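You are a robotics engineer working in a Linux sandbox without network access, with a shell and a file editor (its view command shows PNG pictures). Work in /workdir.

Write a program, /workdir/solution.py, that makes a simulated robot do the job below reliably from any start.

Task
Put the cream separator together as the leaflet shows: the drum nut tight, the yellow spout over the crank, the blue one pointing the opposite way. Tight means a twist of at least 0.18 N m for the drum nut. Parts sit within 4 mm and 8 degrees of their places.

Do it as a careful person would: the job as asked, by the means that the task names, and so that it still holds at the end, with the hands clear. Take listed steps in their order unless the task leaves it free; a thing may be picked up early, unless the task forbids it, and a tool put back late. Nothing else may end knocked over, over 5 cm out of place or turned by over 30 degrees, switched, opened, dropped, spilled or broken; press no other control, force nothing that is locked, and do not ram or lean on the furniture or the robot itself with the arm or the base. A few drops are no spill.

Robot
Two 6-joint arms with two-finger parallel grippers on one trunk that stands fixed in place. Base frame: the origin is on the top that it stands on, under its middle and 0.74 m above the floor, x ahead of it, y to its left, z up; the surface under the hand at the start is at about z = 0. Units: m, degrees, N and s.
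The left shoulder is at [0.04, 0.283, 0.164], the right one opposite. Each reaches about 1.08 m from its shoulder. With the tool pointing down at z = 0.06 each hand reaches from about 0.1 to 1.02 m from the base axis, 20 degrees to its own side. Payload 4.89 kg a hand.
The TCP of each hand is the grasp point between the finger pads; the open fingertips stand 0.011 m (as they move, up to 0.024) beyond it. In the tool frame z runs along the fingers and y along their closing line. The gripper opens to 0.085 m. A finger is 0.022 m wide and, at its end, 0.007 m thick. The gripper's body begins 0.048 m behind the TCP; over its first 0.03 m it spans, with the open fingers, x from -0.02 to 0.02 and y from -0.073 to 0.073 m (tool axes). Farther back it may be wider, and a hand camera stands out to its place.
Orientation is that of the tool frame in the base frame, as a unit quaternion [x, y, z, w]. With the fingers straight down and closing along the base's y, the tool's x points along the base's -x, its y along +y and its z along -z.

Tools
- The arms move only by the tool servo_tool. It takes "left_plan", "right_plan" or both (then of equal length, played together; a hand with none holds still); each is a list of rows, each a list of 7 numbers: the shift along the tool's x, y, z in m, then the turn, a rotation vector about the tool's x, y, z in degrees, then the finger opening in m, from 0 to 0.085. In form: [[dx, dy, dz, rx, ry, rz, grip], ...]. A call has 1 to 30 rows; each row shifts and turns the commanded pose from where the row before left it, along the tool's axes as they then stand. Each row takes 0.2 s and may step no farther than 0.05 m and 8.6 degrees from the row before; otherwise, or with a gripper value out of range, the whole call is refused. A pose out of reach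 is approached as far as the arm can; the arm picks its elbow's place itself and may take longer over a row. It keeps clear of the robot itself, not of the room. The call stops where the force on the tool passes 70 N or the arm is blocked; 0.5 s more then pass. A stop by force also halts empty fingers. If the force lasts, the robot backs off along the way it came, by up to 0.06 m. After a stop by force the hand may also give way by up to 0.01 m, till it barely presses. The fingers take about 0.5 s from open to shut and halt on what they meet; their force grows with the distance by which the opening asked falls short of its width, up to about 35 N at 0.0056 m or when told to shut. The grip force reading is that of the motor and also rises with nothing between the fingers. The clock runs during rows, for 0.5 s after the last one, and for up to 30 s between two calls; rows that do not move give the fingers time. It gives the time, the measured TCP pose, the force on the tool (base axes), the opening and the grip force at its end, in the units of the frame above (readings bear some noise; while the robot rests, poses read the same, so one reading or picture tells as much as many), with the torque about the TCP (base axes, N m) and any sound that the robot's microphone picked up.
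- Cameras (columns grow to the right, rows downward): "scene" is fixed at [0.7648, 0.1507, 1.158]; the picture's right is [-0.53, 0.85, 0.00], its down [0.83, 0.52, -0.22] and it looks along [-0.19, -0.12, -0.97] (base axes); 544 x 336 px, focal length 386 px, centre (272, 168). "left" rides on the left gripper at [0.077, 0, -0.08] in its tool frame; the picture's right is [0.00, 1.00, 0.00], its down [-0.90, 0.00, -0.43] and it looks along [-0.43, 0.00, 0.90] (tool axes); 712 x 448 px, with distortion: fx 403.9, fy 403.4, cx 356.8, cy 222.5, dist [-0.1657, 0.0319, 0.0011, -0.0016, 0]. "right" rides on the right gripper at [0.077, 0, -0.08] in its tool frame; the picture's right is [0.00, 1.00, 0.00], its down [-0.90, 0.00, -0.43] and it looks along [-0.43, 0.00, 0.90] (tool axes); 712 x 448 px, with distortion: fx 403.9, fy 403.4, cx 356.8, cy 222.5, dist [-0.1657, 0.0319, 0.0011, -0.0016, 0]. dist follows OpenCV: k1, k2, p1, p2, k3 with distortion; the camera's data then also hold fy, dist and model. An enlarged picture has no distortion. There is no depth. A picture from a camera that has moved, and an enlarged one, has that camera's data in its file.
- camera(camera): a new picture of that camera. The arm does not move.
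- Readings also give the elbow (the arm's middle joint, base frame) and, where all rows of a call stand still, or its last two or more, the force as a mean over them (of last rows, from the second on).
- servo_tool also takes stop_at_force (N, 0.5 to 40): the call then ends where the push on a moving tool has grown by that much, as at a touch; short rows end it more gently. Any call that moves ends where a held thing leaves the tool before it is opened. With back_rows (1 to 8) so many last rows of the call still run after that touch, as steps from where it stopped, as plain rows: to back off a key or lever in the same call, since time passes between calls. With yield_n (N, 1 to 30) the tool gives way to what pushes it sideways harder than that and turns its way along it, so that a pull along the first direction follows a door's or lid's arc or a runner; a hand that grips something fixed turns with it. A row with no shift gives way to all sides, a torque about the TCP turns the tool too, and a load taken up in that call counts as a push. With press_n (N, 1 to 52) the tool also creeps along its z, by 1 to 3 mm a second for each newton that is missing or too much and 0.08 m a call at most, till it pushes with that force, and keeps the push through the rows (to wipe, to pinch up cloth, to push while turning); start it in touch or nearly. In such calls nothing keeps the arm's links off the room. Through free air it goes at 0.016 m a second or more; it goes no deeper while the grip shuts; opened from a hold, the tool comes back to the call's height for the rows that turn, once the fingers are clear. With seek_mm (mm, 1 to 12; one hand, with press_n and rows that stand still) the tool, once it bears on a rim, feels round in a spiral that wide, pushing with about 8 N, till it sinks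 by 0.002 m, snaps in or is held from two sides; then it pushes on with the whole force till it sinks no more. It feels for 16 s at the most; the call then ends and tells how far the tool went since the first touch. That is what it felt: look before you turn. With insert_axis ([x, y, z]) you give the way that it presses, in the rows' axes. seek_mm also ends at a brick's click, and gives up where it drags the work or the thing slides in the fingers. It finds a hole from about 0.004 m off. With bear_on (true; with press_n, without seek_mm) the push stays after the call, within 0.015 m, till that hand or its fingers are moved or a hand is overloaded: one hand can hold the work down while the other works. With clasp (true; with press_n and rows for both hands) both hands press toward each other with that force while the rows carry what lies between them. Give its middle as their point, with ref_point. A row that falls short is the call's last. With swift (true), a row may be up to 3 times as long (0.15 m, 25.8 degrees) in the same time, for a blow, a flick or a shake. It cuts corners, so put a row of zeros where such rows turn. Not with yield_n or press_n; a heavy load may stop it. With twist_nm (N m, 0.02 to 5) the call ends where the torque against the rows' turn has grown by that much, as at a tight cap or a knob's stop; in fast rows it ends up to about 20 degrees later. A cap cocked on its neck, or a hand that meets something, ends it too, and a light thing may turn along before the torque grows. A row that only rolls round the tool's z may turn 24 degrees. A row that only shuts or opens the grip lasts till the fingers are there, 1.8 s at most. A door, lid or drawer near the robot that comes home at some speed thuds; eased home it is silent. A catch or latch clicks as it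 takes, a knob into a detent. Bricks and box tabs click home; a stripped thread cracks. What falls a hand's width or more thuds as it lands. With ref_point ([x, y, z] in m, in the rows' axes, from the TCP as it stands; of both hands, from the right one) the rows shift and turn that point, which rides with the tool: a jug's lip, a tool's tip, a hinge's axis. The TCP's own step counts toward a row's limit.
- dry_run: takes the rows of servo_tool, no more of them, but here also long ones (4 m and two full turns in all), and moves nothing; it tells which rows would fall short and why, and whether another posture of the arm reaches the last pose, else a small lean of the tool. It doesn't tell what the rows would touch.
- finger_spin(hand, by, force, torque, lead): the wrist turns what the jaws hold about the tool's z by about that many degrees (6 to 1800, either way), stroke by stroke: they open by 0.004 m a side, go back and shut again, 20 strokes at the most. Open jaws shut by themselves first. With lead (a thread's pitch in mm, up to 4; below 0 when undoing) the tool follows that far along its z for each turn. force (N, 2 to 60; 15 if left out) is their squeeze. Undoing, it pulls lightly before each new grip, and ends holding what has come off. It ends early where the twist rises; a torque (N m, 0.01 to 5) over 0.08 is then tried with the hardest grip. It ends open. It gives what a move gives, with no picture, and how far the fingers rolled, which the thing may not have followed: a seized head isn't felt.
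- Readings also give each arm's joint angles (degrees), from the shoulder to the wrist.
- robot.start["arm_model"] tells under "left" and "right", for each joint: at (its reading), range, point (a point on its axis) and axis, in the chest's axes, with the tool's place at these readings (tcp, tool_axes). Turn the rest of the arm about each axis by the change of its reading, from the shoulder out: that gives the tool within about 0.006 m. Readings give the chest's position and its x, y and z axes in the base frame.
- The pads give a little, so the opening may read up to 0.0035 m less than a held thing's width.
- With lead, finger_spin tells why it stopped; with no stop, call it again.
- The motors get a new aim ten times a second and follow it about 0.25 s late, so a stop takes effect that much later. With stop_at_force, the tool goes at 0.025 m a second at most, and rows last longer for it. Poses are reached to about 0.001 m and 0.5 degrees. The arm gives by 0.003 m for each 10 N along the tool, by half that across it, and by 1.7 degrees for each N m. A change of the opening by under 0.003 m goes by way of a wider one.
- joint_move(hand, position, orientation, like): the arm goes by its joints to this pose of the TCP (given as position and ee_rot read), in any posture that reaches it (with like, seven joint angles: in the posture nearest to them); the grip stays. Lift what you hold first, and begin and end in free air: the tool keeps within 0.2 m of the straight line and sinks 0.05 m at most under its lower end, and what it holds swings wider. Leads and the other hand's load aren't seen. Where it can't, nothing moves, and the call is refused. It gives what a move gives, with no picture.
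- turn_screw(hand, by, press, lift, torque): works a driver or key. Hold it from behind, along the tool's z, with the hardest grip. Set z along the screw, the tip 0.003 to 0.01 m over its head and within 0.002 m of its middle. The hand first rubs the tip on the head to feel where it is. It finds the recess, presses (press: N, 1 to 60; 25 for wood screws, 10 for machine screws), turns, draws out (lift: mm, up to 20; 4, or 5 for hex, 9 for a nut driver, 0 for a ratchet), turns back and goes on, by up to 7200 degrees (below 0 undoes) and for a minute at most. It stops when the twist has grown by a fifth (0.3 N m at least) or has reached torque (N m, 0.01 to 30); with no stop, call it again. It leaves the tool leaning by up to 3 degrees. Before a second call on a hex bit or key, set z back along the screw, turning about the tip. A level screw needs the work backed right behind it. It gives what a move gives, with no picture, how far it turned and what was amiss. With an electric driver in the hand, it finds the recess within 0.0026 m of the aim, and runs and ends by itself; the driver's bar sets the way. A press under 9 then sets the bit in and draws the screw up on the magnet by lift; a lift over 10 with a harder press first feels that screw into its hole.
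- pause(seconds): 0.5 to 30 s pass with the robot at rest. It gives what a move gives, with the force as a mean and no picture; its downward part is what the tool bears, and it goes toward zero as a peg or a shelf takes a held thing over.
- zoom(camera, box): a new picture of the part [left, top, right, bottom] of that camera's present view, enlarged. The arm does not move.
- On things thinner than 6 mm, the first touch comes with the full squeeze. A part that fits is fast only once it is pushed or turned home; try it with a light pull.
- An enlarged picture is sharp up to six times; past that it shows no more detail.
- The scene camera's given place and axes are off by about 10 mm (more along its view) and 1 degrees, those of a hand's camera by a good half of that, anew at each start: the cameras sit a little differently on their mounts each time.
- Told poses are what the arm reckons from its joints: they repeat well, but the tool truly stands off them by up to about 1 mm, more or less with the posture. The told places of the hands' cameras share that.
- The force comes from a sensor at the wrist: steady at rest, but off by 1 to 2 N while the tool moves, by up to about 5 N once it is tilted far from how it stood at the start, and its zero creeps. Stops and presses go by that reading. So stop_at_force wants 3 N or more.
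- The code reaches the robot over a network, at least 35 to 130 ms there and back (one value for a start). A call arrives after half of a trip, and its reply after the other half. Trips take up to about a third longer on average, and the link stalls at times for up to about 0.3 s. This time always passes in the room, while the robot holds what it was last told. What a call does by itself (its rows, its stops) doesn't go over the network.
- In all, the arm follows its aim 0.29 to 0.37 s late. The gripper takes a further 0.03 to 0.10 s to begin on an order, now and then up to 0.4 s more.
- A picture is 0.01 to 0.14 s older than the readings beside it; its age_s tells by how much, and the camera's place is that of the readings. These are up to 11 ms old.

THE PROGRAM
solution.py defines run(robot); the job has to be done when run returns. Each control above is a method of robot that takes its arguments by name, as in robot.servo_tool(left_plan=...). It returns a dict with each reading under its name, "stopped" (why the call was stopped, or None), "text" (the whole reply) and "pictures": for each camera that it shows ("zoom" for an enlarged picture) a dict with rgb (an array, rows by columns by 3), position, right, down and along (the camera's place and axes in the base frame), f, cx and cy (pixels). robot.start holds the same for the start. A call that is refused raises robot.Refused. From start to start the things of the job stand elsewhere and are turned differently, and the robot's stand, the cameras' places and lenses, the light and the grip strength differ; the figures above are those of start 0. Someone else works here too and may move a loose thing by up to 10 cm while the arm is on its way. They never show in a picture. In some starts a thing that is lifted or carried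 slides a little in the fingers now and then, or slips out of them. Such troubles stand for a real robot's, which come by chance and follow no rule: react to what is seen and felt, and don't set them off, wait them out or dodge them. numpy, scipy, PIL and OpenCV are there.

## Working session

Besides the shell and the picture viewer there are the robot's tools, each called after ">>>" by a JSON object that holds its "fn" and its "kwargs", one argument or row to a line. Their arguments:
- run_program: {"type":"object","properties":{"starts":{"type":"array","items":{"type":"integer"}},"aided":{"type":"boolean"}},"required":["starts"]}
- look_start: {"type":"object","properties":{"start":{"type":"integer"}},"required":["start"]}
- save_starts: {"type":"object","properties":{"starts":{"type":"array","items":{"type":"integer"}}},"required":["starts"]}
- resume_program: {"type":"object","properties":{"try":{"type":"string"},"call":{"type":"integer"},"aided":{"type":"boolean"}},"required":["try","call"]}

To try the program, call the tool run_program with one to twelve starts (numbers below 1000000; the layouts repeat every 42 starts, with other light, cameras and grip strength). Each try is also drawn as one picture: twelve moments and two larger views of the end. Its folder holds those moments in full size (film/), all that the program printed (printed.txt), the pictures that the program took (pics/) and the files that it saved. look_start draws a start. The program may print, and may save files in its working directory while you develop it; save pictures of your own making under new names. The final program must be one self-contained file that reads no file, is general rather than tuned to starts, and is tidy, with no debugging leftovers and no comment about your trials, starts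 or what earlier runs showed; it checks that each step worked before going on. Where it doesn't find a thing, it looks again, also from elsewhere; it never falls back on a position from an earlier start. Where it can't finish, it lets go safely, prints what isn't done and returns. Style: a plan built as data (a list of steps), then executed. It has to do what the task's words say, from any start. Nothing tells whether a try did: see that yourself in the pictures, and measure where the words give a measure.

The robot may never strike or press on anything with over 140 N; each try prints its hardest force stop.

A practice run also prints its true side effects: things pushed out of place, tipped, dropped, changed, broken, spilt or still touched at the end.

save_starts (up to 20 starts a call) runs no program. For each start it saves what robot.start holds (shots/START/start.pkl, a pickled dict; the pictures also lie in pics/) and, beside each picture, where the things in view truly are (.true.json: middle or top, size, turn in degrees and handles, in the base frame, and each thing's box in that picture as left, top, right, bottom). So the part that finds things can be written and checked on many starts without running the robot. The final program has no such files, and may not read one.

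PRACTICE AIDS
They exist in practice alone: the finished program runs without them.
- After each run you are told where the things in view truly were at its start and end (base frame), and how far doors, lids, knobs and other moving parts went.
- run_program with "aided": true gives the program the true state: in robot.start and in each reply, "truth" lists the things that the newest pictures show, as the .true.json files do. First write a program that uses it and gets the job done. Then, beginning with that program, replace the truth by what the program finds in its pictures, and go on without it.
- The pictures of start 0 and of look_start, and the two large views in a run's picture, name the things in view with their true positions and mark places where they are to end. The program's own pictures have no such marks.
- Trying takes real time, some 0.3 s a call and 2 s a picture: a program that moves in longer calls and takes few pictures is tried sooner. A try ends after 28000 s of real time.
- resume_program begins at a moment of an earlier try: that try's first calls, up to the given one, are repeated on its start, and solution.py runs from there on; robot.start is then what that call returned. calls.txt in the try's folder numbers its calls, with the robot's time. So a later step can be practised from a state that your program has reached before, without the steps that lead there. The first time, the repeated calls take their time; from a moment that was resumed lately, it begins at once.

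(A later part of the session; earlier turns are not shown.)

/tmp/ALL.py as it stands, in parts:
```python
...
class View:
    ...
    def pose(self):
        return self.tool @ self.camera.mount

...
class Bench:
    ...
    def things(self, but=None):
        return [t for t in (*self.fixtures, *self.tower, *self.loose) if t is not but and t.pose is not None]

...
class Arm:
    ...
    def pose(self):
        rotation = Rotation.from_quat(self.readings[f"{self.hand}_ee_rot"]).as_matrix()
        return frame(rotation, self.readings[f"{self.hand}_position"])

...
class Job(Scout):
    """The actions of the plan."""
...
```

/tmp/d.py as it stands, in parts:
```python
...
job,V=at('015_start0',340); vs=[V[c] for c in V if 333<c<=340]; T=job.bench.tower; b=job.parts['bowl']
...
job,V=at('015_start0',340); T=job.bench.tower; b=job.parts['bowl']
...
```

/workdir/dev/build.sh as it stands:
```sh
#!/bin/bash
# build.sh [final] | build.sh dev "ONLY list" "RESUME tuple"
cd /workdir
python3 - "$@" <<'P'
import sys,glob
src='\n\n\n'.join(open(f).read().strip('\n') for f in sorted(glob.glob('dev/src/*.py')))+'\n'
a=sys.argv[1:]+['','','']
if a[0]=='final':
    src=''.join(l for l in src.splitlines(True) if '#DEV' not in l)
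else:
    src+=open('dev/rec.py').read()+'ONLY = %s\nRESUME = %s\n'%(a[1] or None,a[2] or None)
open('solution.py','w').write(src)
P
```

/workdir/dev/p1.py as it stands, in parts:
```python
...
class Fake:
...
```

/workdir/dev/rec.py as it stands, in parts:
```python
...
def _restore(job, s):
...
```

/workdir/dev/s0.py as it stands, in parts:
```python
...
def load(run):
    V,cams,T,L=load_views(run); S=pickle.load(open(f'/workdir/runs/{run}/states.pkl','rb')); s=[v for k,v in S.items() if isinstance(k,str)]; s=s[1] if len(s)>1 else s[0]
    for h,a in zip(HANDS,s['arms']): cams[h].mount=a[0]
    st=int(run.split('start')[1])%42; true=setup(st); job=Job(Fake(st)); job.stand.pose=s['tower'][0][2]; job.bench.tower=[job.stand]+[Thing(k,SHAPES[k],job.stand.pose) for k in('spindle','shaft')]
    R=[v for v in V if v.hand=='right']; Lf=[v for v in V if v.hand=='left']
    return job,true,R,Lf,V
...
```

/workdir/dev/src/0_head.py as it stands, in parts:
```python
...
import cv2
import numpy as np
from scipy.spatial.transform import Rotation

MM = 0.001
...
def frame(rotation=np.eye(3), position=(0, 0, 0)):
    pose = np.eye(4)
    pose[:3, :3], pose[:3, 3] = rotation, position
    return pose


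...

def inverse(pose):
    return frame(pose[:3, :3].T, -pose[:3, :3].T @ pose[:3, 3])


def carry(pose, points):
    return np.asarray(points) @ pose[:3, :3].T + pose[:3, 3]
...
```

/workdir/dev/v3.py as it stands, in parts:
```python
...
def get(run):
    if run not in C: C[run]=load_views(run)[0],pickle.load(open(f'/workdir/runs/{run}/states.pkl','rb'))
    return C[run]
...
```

```bash
cd /workdir; sed -n 331,600p dev/src/6_job.py; cat dev/rec.py; cat dev/replay.py; cat /tmp/d.py
```

```text
        self.arm.withdraw()

    def put_down(self, part, goal):
        arm = self.arm
        arm.travel(shift(LIFT * Z) @ goal @ inverse(arm.load.pose))
        with suppress(Setback):
            self.refit_load(arm.look(carry(arm.pose, arm.load.skin), 0.012))
        if arm.room(goal @ inverse(arm.load.pose), arm.spread) > 0:
            arm.move(shift(LIFT * Z) @ goal @ inverse(arm.load.pose))
        arm.feel(shift(-(LIFT + 6 * MM) * Z) @ arm.pose, slow_at=(0, 6 * MM))
        self.release(part)
        self.confirm(part, [arm.look(part.skin, 0.015)])

    def transfer(self, part, move):
        self.take(part, move)
        self.lift()
        self.put_down(part, move.goal)

    def empty_hands(self, _=None):
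        """Whatever the working hand holds is put down on a free place, or else lowered until it rests and let go."""
        arm = self.arm
        with suppress(Setback):
            arm.call("pause", seconds=0.5)
            if arm.load:
                part, grip = self.parts[arm.load.name], inverse(arm.load.pose)
                for attitudes in (USUAL.get(part.kind, UPRIGHT), FALLEN[part.kind][::-1]):
                    for _, place in ranked(arm, self.bench.free_places(part, attitudes), grip):
                        if arm.room(place @ grip, arm.spread) > 0 and not arm.brushes([place @ grip], self.bench.leaflet):
                            return self.put_down(part, place)
        if arm.opening == 0:
            arm.load = None
            if arm.gap > 1.2 * MM:
                arm.feel(shift(-arm.pose[2, 3] * Z) @ arm.pose)
            arm.let_go()
        if arm.fits(arm.pose @ shift(-HOVER * Z), arm.gap, 0.0):
            arm.withdraw()

    def persist(self, step, attempt):
        """Makes attempts at a step until it is done. After a setback the hand is emptied and the part looked for."""
        part = self.parts[step.part]
        planner = Planner(self.arms, self.bench, part)
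        for _ in range(MOST_ATTEMPTS):
            if part.pose is None:
                self.look_for(part, lambda: self.seat(step))
            try:
                if attempt(step, part, planner):
                    return
            except Setback as setback:
                print(f"Setback: {setback}.")
                note("SETBACK", setback)  #DEV
                planner.blame()
                hint = self.arm.pose[:3, 3] if part.pose is None else part.middle
                held = self.arm.load is not None
                part.pose = None
                self.empty_hands()
                part.hint = self.arm.pose[:3, 3] * [1, 1, 0] if held and not self.arm.load else hint
                if self.tower_lost:
                    self.refind_tower()
        raise Setback(f"the {part.name} could not be brought to its place")

    # ------------------------------------------------------------ fitting a part

    def seat(self, step):
        """The pose of a step's part in its seat, upright with the stand and centred where it enters."""
        rotation = (self.stand.pose @ turn(Y, step.attitude[0]) @ turn(Z, step.attitude[1]))[:3, :3]
        out = rotation[:, 2] * step.entry * MM
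        entry = carry(self.bench.named(step.on).pose, np.array(step.seat) * MM + self.stand.pose[:3, :3].T @ out)
        return frame(rotation, entry - out)

    def seats(self, step):
        seat = self.seat(step) @ shift(step.release * MM * Z)
        return [(LAST_RESORT if yaw and step.turns != ANY_TURN else 0.0, seat @ turn(Z, yaw)) for yaw in step.turns]

    def misfit(self, step, part):
        """How far (mm) and by what angle a part is off its seat."""
        off = inverse(self.seat(step)) @ part.pose
        angles = [tilt_of(off)] if is_round(part) else [np.linalg.norm(rotation_vector(turn(Z, -yaw) @ off)) for yaw in step.turns]
        return np.linalg.norm(off[:3, 3]) / MM, min(angles)

    def in_seat(self, step, part):
        distance, angle = self.misfit(step, part)
        return distance < 3.3 and angle < 6

    def look_at_seat(self, step, part):
        carrier = self.bench.named(step.on).skin
        return self.arm.look(np.vstack([part.skin, carrier[carry(inverse(self.seat(step)), carrier)[:, 2] > -0.02]]), 0.008)

    def tool_at(self, seat, out):
        return seat @ shift(out * MM * Z) @ inverse(self.arm.load.pose)

    def aim(self, step, spin):
        """Looks at the load and its seat and lines them up; gives the seat."""
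        arm = self.arm
        for _ in range(3):
            view = self.look_at_seat(step, arm.load.at(arm.pose @ arm.load.pose))
            self.refit_tower(view, self.bench.named(step.on), self.refit_load(view))
            seat = self.seat(step) @ spin
            off_axis = np.hypot(*arm.load.middle[:2]) > 1.5 * MM or tilt_of(DOWN @ arm.load.pose) > 4
            if arm.room(self.tool_at(seat, step.release), arm.gap) < -1.5 * MM or step.joint == "thread" and off_axis:
                raise Setback(f"the {step.part} has shifted too far in the fingers")
            change = inverse(arm.pose) @ self.tool_at(seat, step.start)
            arm.move(self.tool_at(seat, step.start))
            if np.linalg.norm(change[:3, 3]) < 5 * MM and np.linalg.norm(rotation_vector(change)) < 5:
                break
        return seat

    def push_in(self, step, seat):
        """Feels the load toward a seat; gives how far out (mm) it stays."""
        arm = self.arm
        goal = step.release if step.release and step.joint != "thread" else step.release - step.slack
        stopped = arm.feel(self.tool_at(seat, goal), step.force, slow_at=(0, (step.release - goal) * MM, (step.entry - goal) * MM))
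        note("push", step.part, bool(stopped), "out %.1f" % ((inverse(seat) @ arm.pose @ arm.load.pose)[2, 3] / MM), arm.readings[f"{arm.hand}_contact_force"])  #DEV
        return (inverse(seat) @ arm.pose @ arm.load.pose)[2, 3] / MM

    def insert(self, step, spin):
        """Aims and pushes; where that misses, feels around for the seat: in turns for a square, else in shifts."""
        arm = self.arm
        arm.travel(self.tool_at(self.seat(step) @ spin, step.start))
        for reach in (0, 1.5, step.search):
            seat, back = self.aim(step, spin), step.entry + 3
            trials = [shift(offset) for offset in sorted(lattice(reach * MM, 1.5 * MM), key=np.linalg.norm)]
            if step.joint == "square":
                trials = [turn(Z, yaw + 2 * reach) for yaw in range(-45, 45, 9)]
            for trial in trials:
                if len(trials) > 1 and (trial is not trials[0] or step.joint == "square"):
                    arm.move(self.tool_at(seat @ trial, back))
                out = self.push_in(step, seat @ trial)
                if out < step.release + step.slack:
                    return
                back = max(step.entry, out) + 3
                arm.move(self.tool_at(seat @ trial, back), pace=0.012)
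            arm.move(self.tool_at(seat, step.start), pace=0.012)
        raise Setback(f"the {step.part} won't go into its seat")

    def tighten(self, part):
        arm = self.arm
        part.pose, arm.load, arm.opening = arm.pose @ arm.load.pose, None, arm.spread
        for _ in range(5):
            stopped = arm.call("finger_spin", hand=arm.hand, by=1800, force=25, torque=NUT_TORQUE, lead=THREAD_PITCH)
            note("spin", arm.readings["fingers rolled"], arm.pose[:3, 3] * 1000)  #DEV
            if stopped:
                self.nut_tight = "torque asked for" in stopped
                break
        if not self.nut_tight:
            raise Setback("the nut turns without getting tight")
        arm.let_go()
        arm.withdraw()

    def check_seat(self, step, part):
        """Looks where a part that was let go in its seat has come to rest."""
        part.pose = frame(part.pose[:3, :3], self.seat(step)[:3, 3]) if not is_round(part) else self.seat(step)
        view = self.look_at_seat(step, part)
        self.refit_tower(view, self.bench.named(step.on), part)
        touch_up([part], view, part.pose[:3, 3], (1.5, 1.5, 0.05 if is_round(part) else 2), 1.5, 1.5, self.bench.tower,
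                 (2.5, 1.5, 1, 0.6, 0.4))
        note("seated", part.name, round(likeness(part, [view], self.bench.tower)[0], 2), delta(np.eye(4), inverse(self.seat(step)) @ part.pose))  #DEV
        if likeness(part, [view], self.bench.tower)[0] < SURE or not self.in_seat(step, part):
            raise Setback(f"the {part.name} doesn't show in its seat")

    def try_to_fit(self, step, part, planner):
        """One move toward a part's seat; tells whether it is in."""
        if self.in_seat(step, part) and (step.joint != "thread" or self.nut_tight):
            return True
        move = planner.decide(self.seats(step), stages_for(part), step)
        if not move.final:
            self.transfer(part, move)
            return False
        off = inverse(self.seat(step)) @ part.pose
        on_thread = step.joint == "thread" and np.hypot(*off[:2, 3]) < 2 * MM and abs(off[2, 3]) < (step.entry + 1.5) * MM
        self.take(part, move)
        if not on_thread:
            self.lift()
            self.insert(step, frame((inverse(self.seat(step)) @ move.goal)[:3, :3]))
        if step.joint == "thread":
            self.nut_tight = False
            self.tighten(part)
        else:
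            self.release(part)
        self.check_seat(step, part)
        return True

    def fit(self, step):
        self.persist(step, self.try_to_fit)
        self.bench.loose.remove(self.parts[step.part])
        self.bench.tower.append(self.parts[step.part])

    # ------------------------------------------------------------ the crank, and the end

    @contextmanager
    def as_if_complete(self):
        """For a moment, the bench is taken to be as it will be when only the crank is left."""
        bench, tower, loose = self.bench, self.bench.tower, self.bench.loose
        bench.tower, bench.loose = list(tower), []
        for step in FITS:
            if self.parts[step.part] in loose and step is not CRANK:
                bench.tower.append(self.parts[step.part].at(self.seat(step)))
        try:
            yield
        finally:
            bench.tower, bench.loose = tower, loose

    def try_to_lay_ready(self, step, part, planner):
        places = [(-REGRIP, part.pose), *self.bench.free_places(part, as_it_lies(part))]
        places += [(REGRIP, pose) for _, pose in self.bench.free_places(part, PROPPED)]
        for _ in range(6):
            with self.as_if_complete():
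                source = planner.choose(places, self.seats(step), step).source
            if source is None or source is part.pose:
                break
            try:
                move = planner.decide([(0.0, source)], (as_it_lies(part),))
            except Setback:
                places = [place for place in places if not np.allclose(place[1][:3, :3], source[:3, :3])]
                continue
            self.transfer(part, move)
            return move.final
        return True

    def lay_ready(self, _):
        """Moves the crank to where one move can fit it later, when the separator is too tall to reach over."""
        self.persist(CRANK, self.try_to_lay_ready)

    def inspect(self, _):
        """Looks the finished separator over from three sides."""
        tower = self.bench.tower
        points = np.vstack([thing.skin for thing in tower])
        views = list(self.look_round(self.arm, points.mean(0), points, 0.01, distance=0.36))
        self.bench.line_up_tower(views)
        for step in FITS:
            part = self.parts[step.part]
            if likeness(part, views, tower)[1] > 0.6:
                fit([part], views, part.pose, (2, 2, 0.05 if is_round(part) else 2), (1.5, 1.5, 1.5), tower)
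                note("inspect", part.name, np.array(likeness(part, views, tower)), np.array(self.misfit(step, part)))  #DEV
                if likeness(part, views, tower)[0] < FAINT or not self.in_seat(step, part):
                    raise Setback(f"the {part.name} no longer shows in its seat")


def run(robot):
    job, not_done = Job(robot), []
    for steps in (PLAN, *([step] for step in CLOSING)):
        steps = dev_start(robot, job, steps)  #DEV
        for number, step in enumerate(steps):
            dev_checkpoint(robot, job, step)  #DEV
            try:
                getattr(job, step.action)(step)
            except Setback as setback:
                not_done.append(f"{', '.join(map(str, steps[number:]))} ({setback})")
                break
    print(f"Not done: {'; '.join(not_done)}." if not_done else "The cream separator is put together.")


# ================= dev recorder (not part of the final program)
import pickle as _pickle, time as _time, traceback as _tb, os as _os
np.set_printoptions(precision=2, suppress=True, linewidth=220)
_R = [None]
def desc(T): return 'None' if T is None else '%s t%.1f y%.1f' % ((T[:3, 3] * 1000).round(1), tilt_of(T), np.degrees(np.arctan2(T[1, 0], T[0, 0])))
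def delta(A, B, tool=False):
    return 'd%s r%s' % (((B - A)[:3, 3] * 1000).round(1), rotation_vector(B @ inverse(A)).round(1))
def note(*a):
    r = _R[0]
    line = '%3d %3.0fs ' % (len(r.log) - 1, r.now) + ' '.join((x.name + ' ' + desc(x.pose)) if isinstance(x, Thing) else str(x) for x in a)
    r.notes.append(line); open('notes.txt', 'a').write(line + '\n')
class Recorder:
    def __init__(s, robot):
        s._r = robot; s.start = robot.start; s.Refused = robot.Refused; s.log = [('start', {}, s._slim(robot.start))]; s.t0 = _time.time(); s.inside = 0.; s.now = 0; s.notes = []; s.states = {}; s.job = None
    def _slim(s, r):
        r = dict(r); r['pictures'] = {k: {**{a: b for a, b in v.items() if a != 'rgb'}, 'png': cv2.imencode('.jpg', v['rgb'], [1, 97, cv2.IMWRITE_JPEG_SAMPLING_FACTOR, cv2.IMWRITE_JPEG_SAMPLING_FACTOR_444])[1]} for k, v in r.get('pictures', {}).items()}
        return r
    def __getattr__(s, name):
        def call(**kw):
            t = _time.time(); r = getattr(s._r, name)(**kw); s.inside += _time.time() - t; s.now = r.get('time_s', s.now)
            s.log.append((name, kw, s._slim(r)))
            if s.job and name == 'zoom': s.states[len(s.log) - 1] = _state(s.job)
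            return r
        return call
    def save(s):
        _pickle.dump(s.log, open('log.pkl', 'wb')); _pickle.dump(s.states, open('states.pkl', 'wb')); print('REAL %.0f s, in calls %.0f s' % (_time.time() - s.t0, s.inside))
def _state(job):
    b = job.bench; T = lambda L: [(t.name, t.kind, None if t.pose is None else t.pose.copy()) for t in L]
    return dict(board=b.board.pose.copy(), fixtures=T(b.fixtures), tower=T(b.tower), loose=T(b.loose), arm=job.arm.hand, home=job.leaflet_home, tight=job.nut_tight,
                arms=[(a.camera.mount.copy(), a.opening, a.load and T([a.load])[0]) for a in job.arms])
def _restore(job, s):
    b = job.bench; b.board.pose = s['board']; b.leaflet.pose = s['fixtures'][0][2]; job.leaflet_home = s['home']; job.nut_tight = s['tight']
    b.fixtures = [b.leaflet] + [Thing(n, PEG, p) for n, k, p in s['fixtures'][1:]]
    def get(n, k, p):
        t = job.stand if n == 'stand' else job.parts.get(n) or Thing(n, SHAPES[k]); t.pose = p; return t
    b.tower = [get(*t) for t in s['tower']]; b.loose = [get(*t) for t in s['loose']]
    for a, (m, o, l) in zip(job.arms, s['arms']):
        a.camera.mount = m; a.opening = a.spread = o
        if a.hand == s['arm']: job.arm = a
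def dev_start(robot, job, steps):
    robot.job = job
    if steps is not PLAN: return steps
    if RESUME:
        _restore(job, _pickle.load(open(f'/workdir/runs/{RESUME[0]}/states.pkl', 'rb'))[RESUME[1]]); steps = steps[[str(t) for t in steps].index(RESUME[1]):]
    if ONLY: steps = [t for t in steps if str(t) in ONLY or t.action in ('survey', 'make_room')]
    return steps
def dev_checkpoint(robot, job, step):
    robot.states[str(step)] = _state(job); note('==== STEP', step)
_run = run
def run(robot):
    rec = _R[0] = Recorder(robot)
    if RESUME:
        s0 = _pickle.load(open(f'/workdir/runs/{RESUME[0]}/log.pkl', 'rb'))
        first = dict(s0[0][2]); first['pictures'] = {k: dict(v, rgb=np.zeros((448, 712, 3))) for k, v in first['pictures'].items()}
        rec.start = {**first, **robot.pause(seconds=.5), 'pictures': first['pictures']}
    try: _run(rec)
    except Exception: print(_tb.format_exc()[-900:])
    finally: rec.save()
exec(open('/workdir/dev/v3.py').read().split("if __name__")[0]); exec(open('/workdir/dev/p1.py').read().split("if __name__")[0].replace("exec(open('/workdir/dev/ld.py').read())",""))
exec(open('/workdir/dev/rec.py').read().split("def _restore")[1].split("def dev_start")[0].join(["def _restore",""]))
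def delta(A, B, tool=False): return 'd%s r%s' % (((B - A)[:3, 3] * 1000).round(1), rotation_vector(B @ inverse(A)).round(1))
def note(*a): print(*[(x.name+' '+desc(x.pose)) if isinstance(x,Thing) else x for x in a])
def at(run,call):
    V,S=get(run); job=Job(Fake(0)); _restore(job,S[call])
    for v in V: v.camera.mount=S[call]['arms'][HANDS.index(v.hand)][0]
    return job,{v.call:v for v in V}
if __name__=='__main__':
    job,V=at('015_start0',203); job.bench.search(job.parts['crank'],[V[201],V[203]],near=np.array([.62,-.07,.03]),reach=.13)
    job,V=at('015_start0',283); job.bench.search(job.parts['crank'],[V[281],V[283]],near=np.array([.5,-.24,.03]),reach=.13,fallen=True)
    for run,c in (('015_start8',250),('015_start0',333)):
        job,V=at(run,c); job.look_at_seat=lambda *a: V[c]; job.check_seat(CRANK,job.parts['crank'])
    job,V=at('015_start0',340); job.look_round=lambda *a,**k:[V[c] for c in V if 333<c<=340]; job.inspect(0)
exec(open('/workdir/dev/replay.py').read().split("if __name__=='__main__':\n    job")[0])
job,V=at('015_start0',340); vs=[V[c] for c in V if 333<c<=340]; T=job.bench.tower; b=job.parts['bowl']
for k in range(3):
    print(desc(job.stand.pose),desc(b.pose),[round(likeness(b,[v],T)[0],2) for v in vs]); job.bench.line_up_tower(vs)
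job,V=at('015_start0',340); T=job.bench.tower; b=job.parts['bowl']
for k in range(3):
    fit([b],vs,b.pose,(2,2,.05),(1.5,1.5,1.5),T); print(desc(b.pose),[round(likeness(b,[v],T)[0],2) for v in vs])
for n in ('blue spout','yellow spout','crank','chamber'):
    p=job.parts[n]; p0=p.pose; fit([p],vs,p.pose,(2,2,2),(1.5,1.5,1.5),T); print(n,desc(p0),desc(p.pose),likeness(p,vs,T))
for v in vs: print(v.hand,v.focal,v.pose[:3,3])
print(delta(CAMERA_MOUNT,vs[0].camera.mount))
```

```bash
cd /workdir; cat > /tmp/e.py <<'E'
import pickle,numpy as np
S=pickle.load(open('runs/015_start0/states.pkl','rb'))
for k,s in S.items():
    if isinstance(k,str):
        print(k,[(n,'%.0e'%np.abs(p[:3,:3]@p[:3,:3].T-np.eye(3)).max()) for n,_,p in s['tower']][:1],['%.0e'%np.abs(p[:3,:3]@p[:3,:3].T-np.eye(3)).max() for n,_,p in s['tower']],['%.0e'%np.abs(m[:3,:3]@m[:3,:3].T-np.eye(3)).max() for m,_,_ in s['arms']])
E
python3 /tmp/e.py
```

```text
survey [] [] ['1e-17', '1e-17']
make room [('stand', '1e-15')] ['1e-15', '1e-15', '1e-15'] ['6e-17', '1e-16']
fit drum base [('stand', '1e-15')] ['1e-15', '1e-15', '1e-15'] ['6e-17', '1e-16']
fit disc 1 [('stand', '1e-14')] ['1e-14', '1e-14', '1e-14', '1e-14'] ['6e-17', '1e-16']
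fit disc 2 [('stand', '1e-13')] ['1e-13', '1e-13', '1e-13', '5e-13', '1e-13'] ['6e-17', '1e-16']
fit disc 3 [('stand', '1e-12')] ['1e-12', '1e-12', '1e-12', '9e-12', '1e-12', '1e-12'] ['6e-17', '1e-16']
fit disc 4 [('stand', '9e-12')] ['9e-12', '9e-12', '9e-12', '1e-10', '9e-12', '9e-12', '9e-12'] ['6e-17', '1e-16']
fit hood [('stand', '8e-11')] ['8e-11', '8e-11', '8e-11', '1e-09', '8e-11', '8e-11', '8e-11', '8e-11'] ['6e-17', '1e-16']
fit nut [('stand', '7e-10')] ['7e-10', '7e-10', '7e-10', '1e-08', '7e-10', '7e-10', '7e-10', '7e-10', '7e-10'] ['6e-17', '1e-16']
fit blue spout [('stand', '6e-09')] ['6e-09', '6e-09', '6e-09', '2e-07', '6e-09', '6e-09', '6e-09', '6e-09', '6e-09', '6e-09'] ['6e-17', '1e-16']
lay ready crank [('stand', '6e-08')] ['6e-08', '6e-08', '6e-08', '2e-07', '6e-08', '6e-08', '6e-08', '6e-08', '6e-08', '6e-08', '3e-15'] ['6e-17', '1e-16']
fit yellow spout [('stand', '6e-08')] ['6e-08', '6e-08', '6e-08', '2e-07', '6e-08', '6e-08', '6e-08', '6e-08', '6e-08', '6e-08', '3e-15'] ['6e-17', '1e-16']
fit chamber [('stand', '5e-07')] ['5e-07', '5e-07', '5e-07', '7e-07', '5e-07', '5e-07', '5e-07', '5e-07', '5e-07', '5e-07', '2e-06', '5e-15'] ['6e-17', '1e-16']
fit float [('stand', '5e-06')] ['5e-06', '5e-06', '5e-06', '5e-06', '5e-06', '5e-06', '5e-06', '5e-06', '5e-06', '5e-06', '6e-06', '2e-05', '5e-06'] ['6e-17', '1e-16']
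fit bowl [('stand', '4e-05')] ['4e-05', '4e-05', '4e-05', '4e-05', '4e-05', '4e-05', '4e-05', '4e-05', '4e-05', '4e-05', '4e-05', '6e-05', '2e-04', '4e-05'] ['6e-17', '1e-16']
fit crank [('stand', '4e-04')] ['4e-04', '4e-04', '4e-04', '4e-04', '4e-04', '4e-04', '4e-04', '4e-04', '4e-04', '4e-04', '4e-04', '4e-04', '3e-03', '4e-04', '4e-04'] ['6e-17', '1e-16']
inspect [('stand', '3e-03')] ['3e-03', '3e-03', '3e-03', '3e-03', '3e-03', '3e-03', '3e-03', '3e-03', '3e-03', '3e-03', '3e-03', '3e-03', '6e-03', '3e-03', '3e-03', '3e-15'] ['6e-17', '1e-16']
empty hands [('stand', '1e-02')] ['1e-02', '1e-02', '1e-02', '1e-02', '1e-02', '1e-02', '1e-02', '1e-02', '1e-02', '1e-02', '1e-02', '1e-02', '1e-02', '1e-02', '1e-02', '7e-03'] ['6e-17', '1e-16']
put leaflet back [('stand', '1e-02')] ['1e-02', '1e-02', '1e-02', '1e-02', '1e-02', '1e-02', '1e-02', '1e-02', '1e-02', '1e-02', '1e-02', '1e-02', '1e-02', '1e-02', '1e-02', '7e-03'] ['6e-17', '1e-16']
stand clear [('stand', '1e-02')] ['1e-02', '1e-02', '1e-02', '1e-02', '1e-02', '1e-02', '1e-02', '1e-02', '1e-02', '1e-02', '1e-02', '1e-02', '1e-02', '1e-02', '1e-02', '7e-03'] ['6e-17', '1e-16']
```

```bash
cd /workdir; python3 - <<'E'
import re
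p='dev/src/0_head.py'; s=open(p).read()
s=s.replace('''def inverse(pose):
    return frame(pose[:3, :3].T, -pose[:3, :3].T @ pose[:3, 3])


''','')
s=s.replace('import numpy as np\n','import numpy as np\nfrom numpy.linalg import inv as inverse\n')
open(p,'w').write(s)
p='dev/replay.py'; s=open(p).read()
s=s.replace("V,S=get(run); job=Job(Fake(0)); _restore(job,S[call])","V,S=get(run); job=Job(Fake(0)); _restore(job,S[call])\n    for t in job.bench.things(): u,_,w=np.linalg.svd(t.pose[:3,:3]); t.pose=frame(u@w,t.pose[:3,3])")
open(p,'w').write(s)
E
dev/build.sh dev; python3 /tmp/d.py; python3 dev/replay.py
```

```text
[494.5 -59.3  15.4] tilt 0.1 yaw 90.9 [495.6 -60.5 228.5] tilt 0.1 yaw 90.9 [np.float64(0.35), np.float64(0.26), np.float64(0.25)]
[494.8 -58.7  16. ] tilt 0.2 yaw 90.7 [496.4 -59.8 229.2] tilt 0.0 yaw 90.8 [np.float64(0.46), np.float64(0.63), np.float64(0.56)]
[494.7 -58.6  16.1] tilt 0.2 yaw 90.7 [496.5 -59.8 229.2] tilt 0.1 yaw 90.8 [np.float64(0.47), np.float64(0.67), np.float64(0.55)]
[496.2 -59.9 229.3] tilt 0.4 yaw 90.9 [np.float64(0.46), np.float64(0.69), np.float64(0.58)]
[496.2 -59.8 229.3] tilt 0.4 yaw 90.9 [np.float64(0.46), np.float64(0.7), np.float64(0.57)]
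[496.2 -59.8 229.3] tilt 0.4 yaw 90.9 [np.float64(0.46), np.float64(0.7), np.float64(0.57)]
blue spout [495.1 -59.4 115.2] tilt 0.2 yaw -89.2 [495.8 -59.6 114.3] tilt 0.3 yaw -89.3 (np.float64(0.5648445554279149), np.float64(0.6238812732285578))
yellow spout [495.1 -59.8 146.2] tilt 0.2 yaw 90.5 [495.6 -59.4 146.6] tilt 0.5 yaw 90.3 (np.float64(0.5850469836095065), np.float64(0.7358624022747349))
crank [495.9  -5.9  72.8] tilt 92.2 yaw 95.5 [496.4  -5.6  73.8] tilt 93.3 yaw 86.4 (np.float64(0.3240824021622758), np.float64(1.4231399148000667))
chamber [495.4 -59.7 178.2] tilt 0.4 yaw 91.0 [496.2 -59.5 178.9] tilt 0.4 yaw 91.0 (np.float64(0.5877310758363982), np.float64(0.3009852583104443))
left 571.0 [0.46 0.17 0.44]
left 560.1 [ 0.36 -0.05  0.49]
left 456.6 [ 0.46 -0.24  0.46]
d[ 0.4 -2.4  2.2] r[ 0.5  0.5 -0.4]
search crank False 0.63 crank [610.  -79.8  23. ] tilt 89.6 yaw 89.3
search crank True 0.17 crank [ 331.  -216.8    6.4] tilt 25.6 yaw 116.9
tower shaft [0. 0.] all 0.22 of 0.78 d[ 0.1  0.2 -0.2] r[-0.   0.   0.1]
seated crank 0.68 d[0.5 0.3 0.2] r[ 0.4 -2.5 -0.1]
tower shaft [0. 0.] all 0.31 of 0.69 d[-0.1 -0.2 -0.1] r[-0.  -0.   0.1]
seated crank 0.57 d[0.1 0.3 0.4] r[ 0.  -2.3 -0.1]
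inspect blue spout [0.59 0.74] [1.99 0.38]
inspect yellow spout [0.58 0.8 ] [0.18 0.48]
inspect bowl [0.61 2.63] [1.1  0.24]
inspect crank [0.32 1.41] [2.71 4.38]
```

```bash
cd /workdir; python3 - <<'E'
import json,glob
for k in range(20):
    t=json.load(open(glob.glob(f'shots/{k}/pics/*scene.true.json')[0]))
    L=t if isinstance(t,list) else t.get('things',t)
    if k==0: print(str(L)[:400])
    d={x['name']:x for x in L} if isinstance(L,list) else L
    s=[v for n,v in d.items() if 'stand' in n or 'separator' in n][0]
    c=[v for n,v in d.items() if 'crank' in n][0]
    print(k,{a:b for a,b in s.items() if a in('middle','turn','turn_deg','yaw')},{a:b for a,b in c.items() if a in('middle','turn','turn_deg','yaw')})
E
ls /tmp/*.txt /tmp/*.log 2>/dev/null | head
```

```text
[{'name': 'separator stand', 'centre': [0.495, -0.058, 0.071], 'size': [0.139, 0.136, 0.113], 'yaw': 89.0, 'tilt': 0, 'foot_top_z': [0.014, 0.127], 'box': [236, 103, 281, 155]}, {'name': 'drum base', 'centre': [0.695, 0.372, 0.041], 'size': [0.058, 0.058, 0.081], 'yaw': -64.0, 'tilt': 0, 'foot_top_z': [0.0, 0.081], 'box': [338, 258, 359, 279]}, {'name': 'cone disc', 'centre': [0.612, 0.075, 0.028]
0 {'yaw': 89.0} {'yaw': 89.0}
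1 {'yaw': -90.0} {'yaw': 90.0}
2 {'yaw': 91.0} {'yaw': 91.0}
3 {'yaw': 89.0} {'yaw': 89.0}
4 {'yaw': -23.0} {'yaw': 90.0}
5 {'yaw': -9.0} {'yaw': 90.0}
6 {'yaw': 90.0} {'yaw': 90.0}
7 {'yaw': 90.0} {'yaw': 90.0}
8 {'yaw': -2.0} {'yaw': 90.0}
9 {'yaw': 89.0} {'yaw': 89.0}
10 {'yaw': -5.0} {'yaw': 89.0}
11 {'yaw': 92.0} {'yaw': 92.0}
12 {'yaw': 90.0} {'yaw': 90.0}
13 {'yaw': 6.0} {'yaw': 91.0}
14 {'yaw': -106.0} {'yaw': 89.0}
15 {'yaw': 89.0} {'yaw': 89.0}
16 {'yaw': 89.0} {'yaw': 89.0}
17 {'yaw': 90.0} {'yaw': 90.0}
18 {'yaw': 90.0} {'yaw': 90.0}
19 {'yaw': 99.0} {'yaw': 89.0}
/tmp/a.txt
/tmp/b.txt
```

>>> {"fn": "run_program", "kwargs": {
  "starts": [6,1]
}}

```text
start 6: the program ran to its end; ended at 911 s after 355 calls; force stops 0; side effects: none; picture: runs/016_start6/film.png
truly, at the start (base frame, m): separator stand middle [0.482, -0.046, 0.071], turned 90.0 degrees; drum base middle [0.503, 0.078, 0.055], turned 146.0 degrees; cone disc middle [0.598, 0.086, 0.028], turned 90.0 degrees; cone disc middle [0.599, 0.166, 0.028], turned 90.0 degrees; cone disc middle [0.599, 0.246, 0.028], turned 90.0 degrees; cone disc middle [0.6, 0.326, 0.028], turned 90.0 degrees; drum hood middle [0.369, 0.115, 0.036], turned 3.0 degrees; skim milk spout middle [0.42, -0.252, 0.033], turned -90.0 degrees; cream spout middle [0.52, -0.348, 0.033], turned 90.0 degrees; float chamber middle [0.606, -0.209, 0.042], turned 90.0 degrees; milk float middle [0.407, -0.388, 0.028], turned -44.0 degrees; separator milk bowl middle [0.391, 0.298, 0.046], turned -4.0 degrees; separator crank middle [0.628, -0.05, 0.023], turned 90.0 degrees; drum nut middle [0.699, -0.322, 0.013], turned 104.0 degrees; separator board middle [0.522, -0.048, 0.019], turned 90.0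 degrees
truly, at the end (base frame, m): separator stand middle [0.482, -0.046, 0.071], turned 90.0 degrees; drum base middle [0.482, -0.048, 0.154], turned 178.0 degrees; cone disc middle [0.482, -0.048, 0.147], turned 66.0 degrees; cone disc middle [0.482, -0.048, 0.151], turned 58.0 degrees; cone disc middle [0.482, -0.048, 0.156], turned 37.0 degrees; cone disc middle [0.482, -0.048, 0.161], turned 41.0 degrees; drum hood middle [0.482, -0.048, 0.16], turned -9.0 degrees; skim milk spout middle [0.482, -0.083, 0.133], turned -90.0 degrees; cream spout middle [0.485, -0.015, 0.165], turned 88.0 degrees; float chamber middle [0.484, -0.049, 0.206], turned 109.0 degrees; separator milk bowl middle [0.484, -0.05, 0.26], turned -45.0 degrees; separator crank middle [0.483, 0.038, 0.09], turned 90.0 degrees; drum nut middle [0.482, -0.048, 0.189], turned -32.0 degrees; cream separator leaflet middle [0.211, -0.079, 0.133], turned 90.0 degrees
Setback: the hood left the fingers.
Setback: the nut has shifted too far in the fingers.
Setback: the crank left the fingers.
The cream separator is put together.
REAL 1802 s, in calls 1679 s

start 1: the program ran to its end; ended at 1010 s after 332 calls; force stops 0; side effects: none; picture: runs/016_start1/film.png
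truly, at the start (base frame, m): separator stand middle [0.431, -0.034, 0.071], turned -90.0 degrees; drum base middle [0.481, 0.097, 0.055], turned 156.0 degrees; cone disc middle [0.596, 0.081, 0.028], turned 90.0 degrees; cone disc middle [0.596, 0.161, 0.028], turned 90.0 degrees; cone disc middle [0.597, 0.241, 0.028], turned 90.0 degrees; cone disc middle [0.597, 0.321, 0.028], turned 90.0 degrees; drum hood middle [0.383, 0.142, 0.036], turned -26.0 degrees; skim milk spout middle [0.419, -0.258, 0.033], turned -90.0 degrees; cream spout middle [0.518, -0.354, 0.033], turned 90.0 degrees; float chamber middle [0.659, -0.201, 0.042], turned 10.0 degrees; milk float middle [0.633, -0.458, 0.028], turned -72.0 degrees; separator milk bowl middle [0.413, 0.308, 0.046], turned 180.0 degrees; separator crank middle [0.626, -0.056, 0.023], turned 90.0 degrees; drum nut middle [0.605, -0.379, 0.021], turned 63.0 degrees; separator board middle [0.52, -0.054, 0.019], turned 90.0 degrees; cream separator leaflet middle [0.213, -0.14, 0.133], turned 91.0 degrees
truly, at the end (base frame, m): separator stand middle [0.431, -0.034, 0.071], turned -90.0 degrees; drum base middle [0.431, -0.032, 0.154], turned 86.0 degrees; cone disc middle [0.432, -0.032, 0.147], turned 64.0 degrees; cone disc middle [0.432, -0.032, 0.151], turned 86.0 degrees; cone disc middle [0.432, -0.032, 0.16], turned 41.0 degrees; cone disc middle [0.432, -0.032, 0.156], turned 41.0 degrees; drum hood middle [0.431, -0.032, 0.16], turned -52.0 degrees; skim milk spout middle [0.431, 0.001, 0.133], turned 90.0 degrees; cream spout middle [0.43, -0.07, 0.165], turned -90.0 degrees; float chamber middle [0.43, -0.037, 0.206], turned 29.0 degrees; separator milk bowl middle [0.43, -0.038, 0.26], turned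 130.0 degrees; separator crank middle [0.425, -0.17, 0.028], turned -96.0 degrees; cream separator leaflet middle [0.212, -0.139, 0.133], turned 91.0 degrees
Setback: the crank doesn't show in its seat.
Not done: fit crank, inspect (the crank is nowhere to be seen).
REAL 2281 s, in calls 1769 s
```

```bash
cd /workdir; cat runs/016_start1/notes.txt | grep -v "TEXT" | awk '/lay ready crank/,0' | cut -c1-190
```

```text
161 534s ==== STEP lay ready crank
161 534s move crank True right 3.92 d [-0.   -0.77 -0.64] to [ 545.5 -158.7   18.1] t25.6 y-150.0
172 567s leaflet [306.9  79.5   0.1] t0.0 y0.6 [0.16 0.17 0.21 0.22 0.26 0.27 0.27 0.3  0.36 0.52]
174 574s glance crank 0.43 d[ 3.4 -0.4  0.7] r[-1.3 -2.4 -0.1]
177 580s glance crank 0.48 d[-2.3  0.2 -0.7] r[ 1.3  1.7 -0.3]
179 583s gripped crank 18.5
183 594s load crank [0.59] d[ 0.3 -1.  -2.9] r[ 1.5 -0.8  0.9]
188 602s glance crank 0.56 d[ 2.3  1.5 -3.8] r[ 0.2  0.2 -0.7]
188 602s ==== STEP fit yellow spout
188 602s move yellow spout True right 0.66 d [ 0.  0. -1.] to [430.5 -32.5 146.3] t0.2 y-90.5
190 609s glance yellow spout 0.68 d[0.1 0.1 0.2] r[-0.6 -0.2 -0.1]
193 615s glance yellow spout 0.6 d[-0.1 -0.1  0.3] r[-0.1  0.3  0. ]
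195 618s gripped yellow spout 22.1
199 629s load yellow spout [0.63] d[-0.3  0.2  0.7] r[ 0.2 -0.4  0.2]
199 629s tower blue spout [0.66 0.47] all 0.55 of 2.20 d[ 0.4  1.2 -0.1] r[-0.1  0.1 -0. ]
201 635s push yellow spout True out -0.2 [-1.4, -1.0, 2.4]
204 639s tower blue spout [0.45 0.22] all 0.50 of 1.90 d[-0.4  0.  -0.1] r[-0. -0.  0.]
204 639s seated yellow spout 0.62 d[-0.6 -0.   0.1] r[-0.1  0.5  0.2]
204 639s ==== STEP fit chamber
204 639s move chamber True right 0.07 d [ 0.  0. -1.] to [430.6 -31.  178.4] t0.2 y29.5
206 644s glance chamber 0.78 d[-0.1 -0.3  0.5] r[-0.6 -0.2 -0. ]
209 650s glance chamber 0.69 d[-0.1 -0.1 -0. ] r[-0.1  0.1 -0. ]
210 652s gripped chamber 46.8
213 658s load chamber [0.65] d[ 0.3 -0.2  0.2] r[ 0.2  0.3 -0. ]
213 658s tower yellow spout [0.44 0.34] all 0.33 of 1.36 d[-0.5 -0.6  0.2] r[-0.3  0.1  0.1]
215 664s push chamber True out -0.2 [0.0, -0.6, 0.0]
218 668s tower yellow spout [0.44 0.3 ] all 0.37 of 1.40 d[-0.1  0.   0. ] r[-0.1 -0.  -0.1]
218 668s seated chamber 0.68 d[ 0.1  0.6 -0.7] r[ 0.1 -0.2  0.1]
218 668s ==== STEP fit float
218 668s move float True right 0.06 d [ 0.  0. -1.] to [430.6 -31.2 205.5] t0.2 y29.4
220 674s glance float 0.76 d[0.2 0.3 0.2] r[-0.7  0.2  0. ]
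223 679s glance float 0.72 d[-0.   0.   0.2] r[-0.1  0.1  0. ]
224 681s gripped float 13.9
227 689s load float [0.6] d[ 0.1  0.4 -0.1] r[-0.3  0.5  0. ]
227 689s tower chamber [0.67 0.79] all 0.48 of 2.13 d[0.  0.2 0.3] r[-0. -0. -0.]
229 695s push float False out 2.9 [-0.2, -0.6, 1.8]
232 698s tower chamber [0.63 0.81] all 0.51 of 2.20 d[ 0.1 -0.3  0.1] r[ 0.  -0.  -0.1]
232 698s seated float 0.56 d[ 0.   0.5 -0.2] r[ 0.5 -0.2  0.1]
232 698s ==== STEP fit bowl
232 698s move bowl True left 0.06 d [ 0.  0. -1.] to [430.8 -31.3 228.8] t0.2 y-30.7
235 708s glance bowl 0.68 d[0.5 0.1 1. ] r[ 0.2 -0.2 -0. ]
238 713s glance bowl 0.65 d[ 0.2 -0.2  0.7] r[-0.1 -0.1  0. ]
239 714s gripped bowl 4.8
242 721s load bowl [0.62] d[-1.1  0.4  1. ] r[-0.6 -0.1  0. ]
242 721s tower chamber [0.5  0.15] all 0.50 of 0.71 d[0.6 0.1 0.1] r[0.2 0.1 0.1]
244 726s push bowl True out 1.1 [-0.4, 0.3, -2.0]
247 730s tower chamber [0.15 0.01] all 0.51 of 0.49 d[ 0.2  0.3 -0. ] r[ 0.  -0.   0.1]
247 730s seated bowl 0.73 d[-0.1  0.3  0.8] r[ 0.  -0.2 -0.1]
247 730s ==== STEP fit crank
247 730s move crank True right 2.33 d [-0.17  0.   -0.98] to [431.  -85.2  72.4] t90.1 y-38.6
250 740s glance crank 0.62 d[-2.9 -1.  -0.4] r[-1.1  0.4 -0.2]
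253 745s glance crank 0.36 d[-2.4 -1.2  0.7] r[ 0.8 -0.5 -0.2]
255 748s gripped crank 18.5
259 760s load crank [0.48 0.41] d[ 3.2 -0.3 -2. ] r[0.5 0.7 0.4]
259 760s tower shaft [0. 0.] all 0.43 of 0.13 d[0.5 0.1 0.1] r[ 0. -0. -0.]
261 766s push crank True out -1.9 [-1.8, 0.3, -1.0]
264 770s tower shaft [0. 0.] all 0.47 of 0.22 d[-0.1 -0.1  0.2] r[-0. -0. -0.]
264 770s seated crank 0.08 d[ 1.1 -0.2  2.8] r[-0.6  1.4 -0.7]
264 770s SETBACK the crank doesn't show in its seat
272 789s search tower crank 0.16 crank [434.6 -83.7  76.1] t93.9 y-123.7
276 808s search crank False 0.2 crank [ 437.9 -140.1   24.3] t94.3 y-94.2
276 808s search crank True 0.27 crank [ 428.6 -138.4   19.2] t24.0 y-96.0
278 820s search crank False 0.0 crank [269.3  22.5  19.1] t88.9 y115.4
278 820s search crank True 0.27 crank [ 428.6 -138.4   19.2] t24.0 y-96.0
292 852s search crank False 0.15 crank [ 790.3 -601.    11.3] t91.8 y-145.0
292 852s search crank True 0.24 crank [ 423.6 -184.9   18.1] t23.7 y83.6
306 901s search crank False 0.23 crank [ 492.4 -672.8    8.7] t94.4 y179.1
306 901s search crank True 0.26 crank [ 423.4 -184.1   20.7] t27.1 y83.7
320 952s search crank False 0.23 crank [ 493.  -672.     8.7] t88.0 y179.5
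320 952s search crank True 0.26 crank [ 428.7 -138.    17.5] t27.3 y-95.4
320 952s ==== STEP empty hands
322 985s ==== STEP put leaflet back
332 1010s leaflet [ 309.  -138.7    0.3] t0.0 y0.3 [0.14 0.2  0.22 0.23 0.26 0.26 0.27 0.35 0.38 0.5 ]
332 1010s ==== STEP stand clear
```

View /workdir/runs/016_start1/film.png

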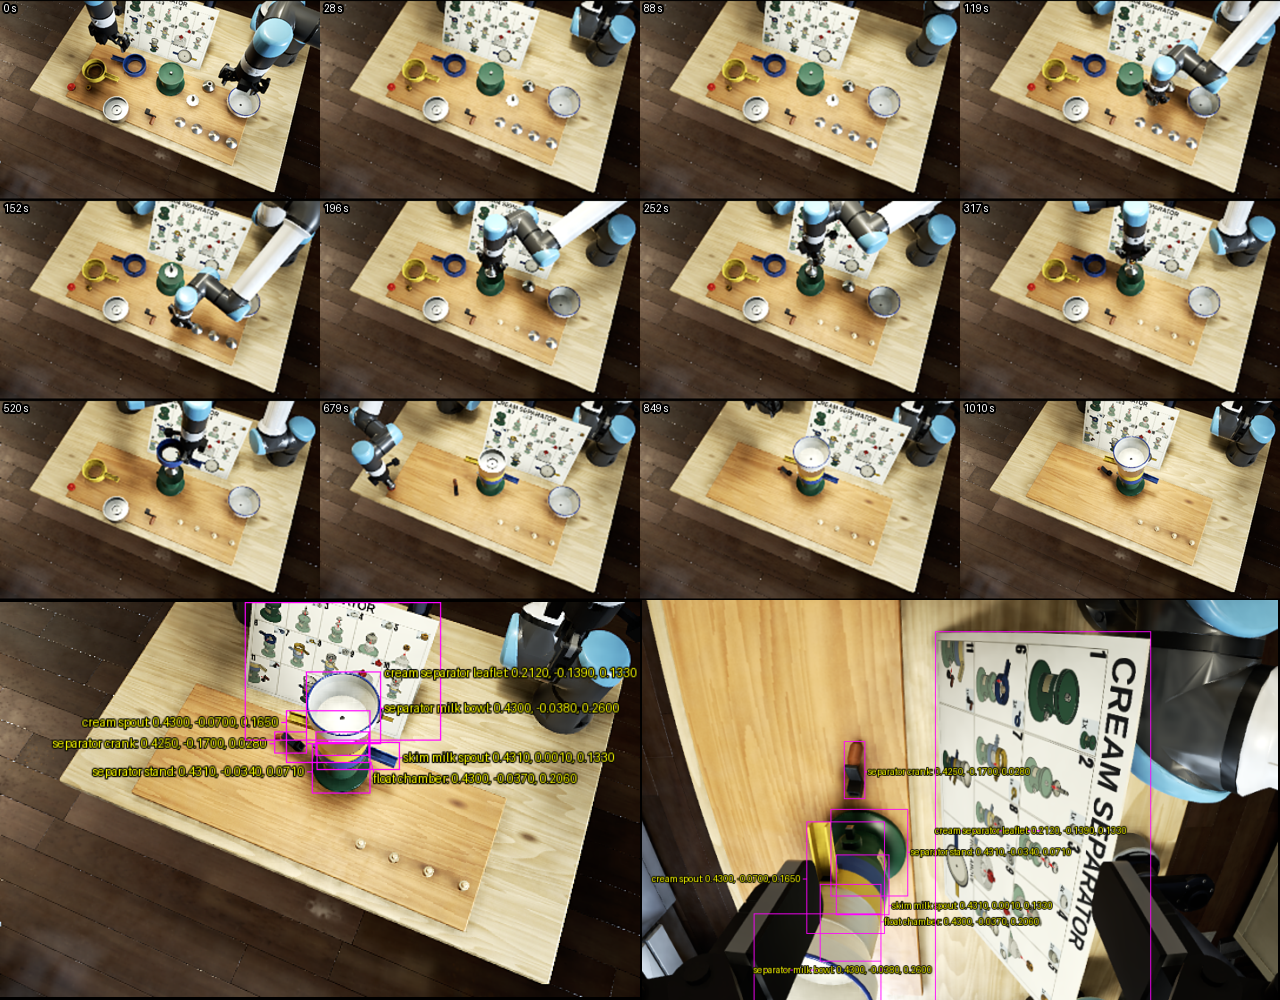

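```bash
cd /workdir; cat dev/v3.py | head -60; python3 dev/v3.py 016_start1:188 016_start1:250 016_start1:253 016_start1:259 016_start1:264 016_start1:276
```

```text
# v3.py run:call[:next] ... : overlay of the belief (as at that call, or as at the next picture) on its pictures
exec(open('/workdir/dev/ld.py').read())
C={}
def get(run):
    if run not in C: C[run]=load_views(run)[0],pickle.load(open(f'/workdir/runs/{run}/states.pkl','rb'))
    return C[run]
def belief(run,call,nxt=False):
    V,S=get(run); v=next(v for v in V if v.call==call); s=S[min(k for k in S if isinstance(k,int) and k>call) if nxt else call]
    m,o,l=S[call]['arms'][HANDS.index(v.hand)]; v.camera.mount=m
    th=[Thing(n,SHAPES[k],p) for n,k,p in s['tower']+s['loose'] if p is not None]
    if l: th.append(Thing(l[0],SHAPES[l[1]],v.tool@l[2]))
    return v,th
if __name__=='__main__' and sys.argv[0].endswith('v3.py'):
    ims=[]
    for a in sys.argv[1:]:
        a=a.split(':'); v,th=belief(a[0],int(a[1]),len(a)>2); ims.append(overlay(v,th))
    sheet(ims,3,scale=.66)
```

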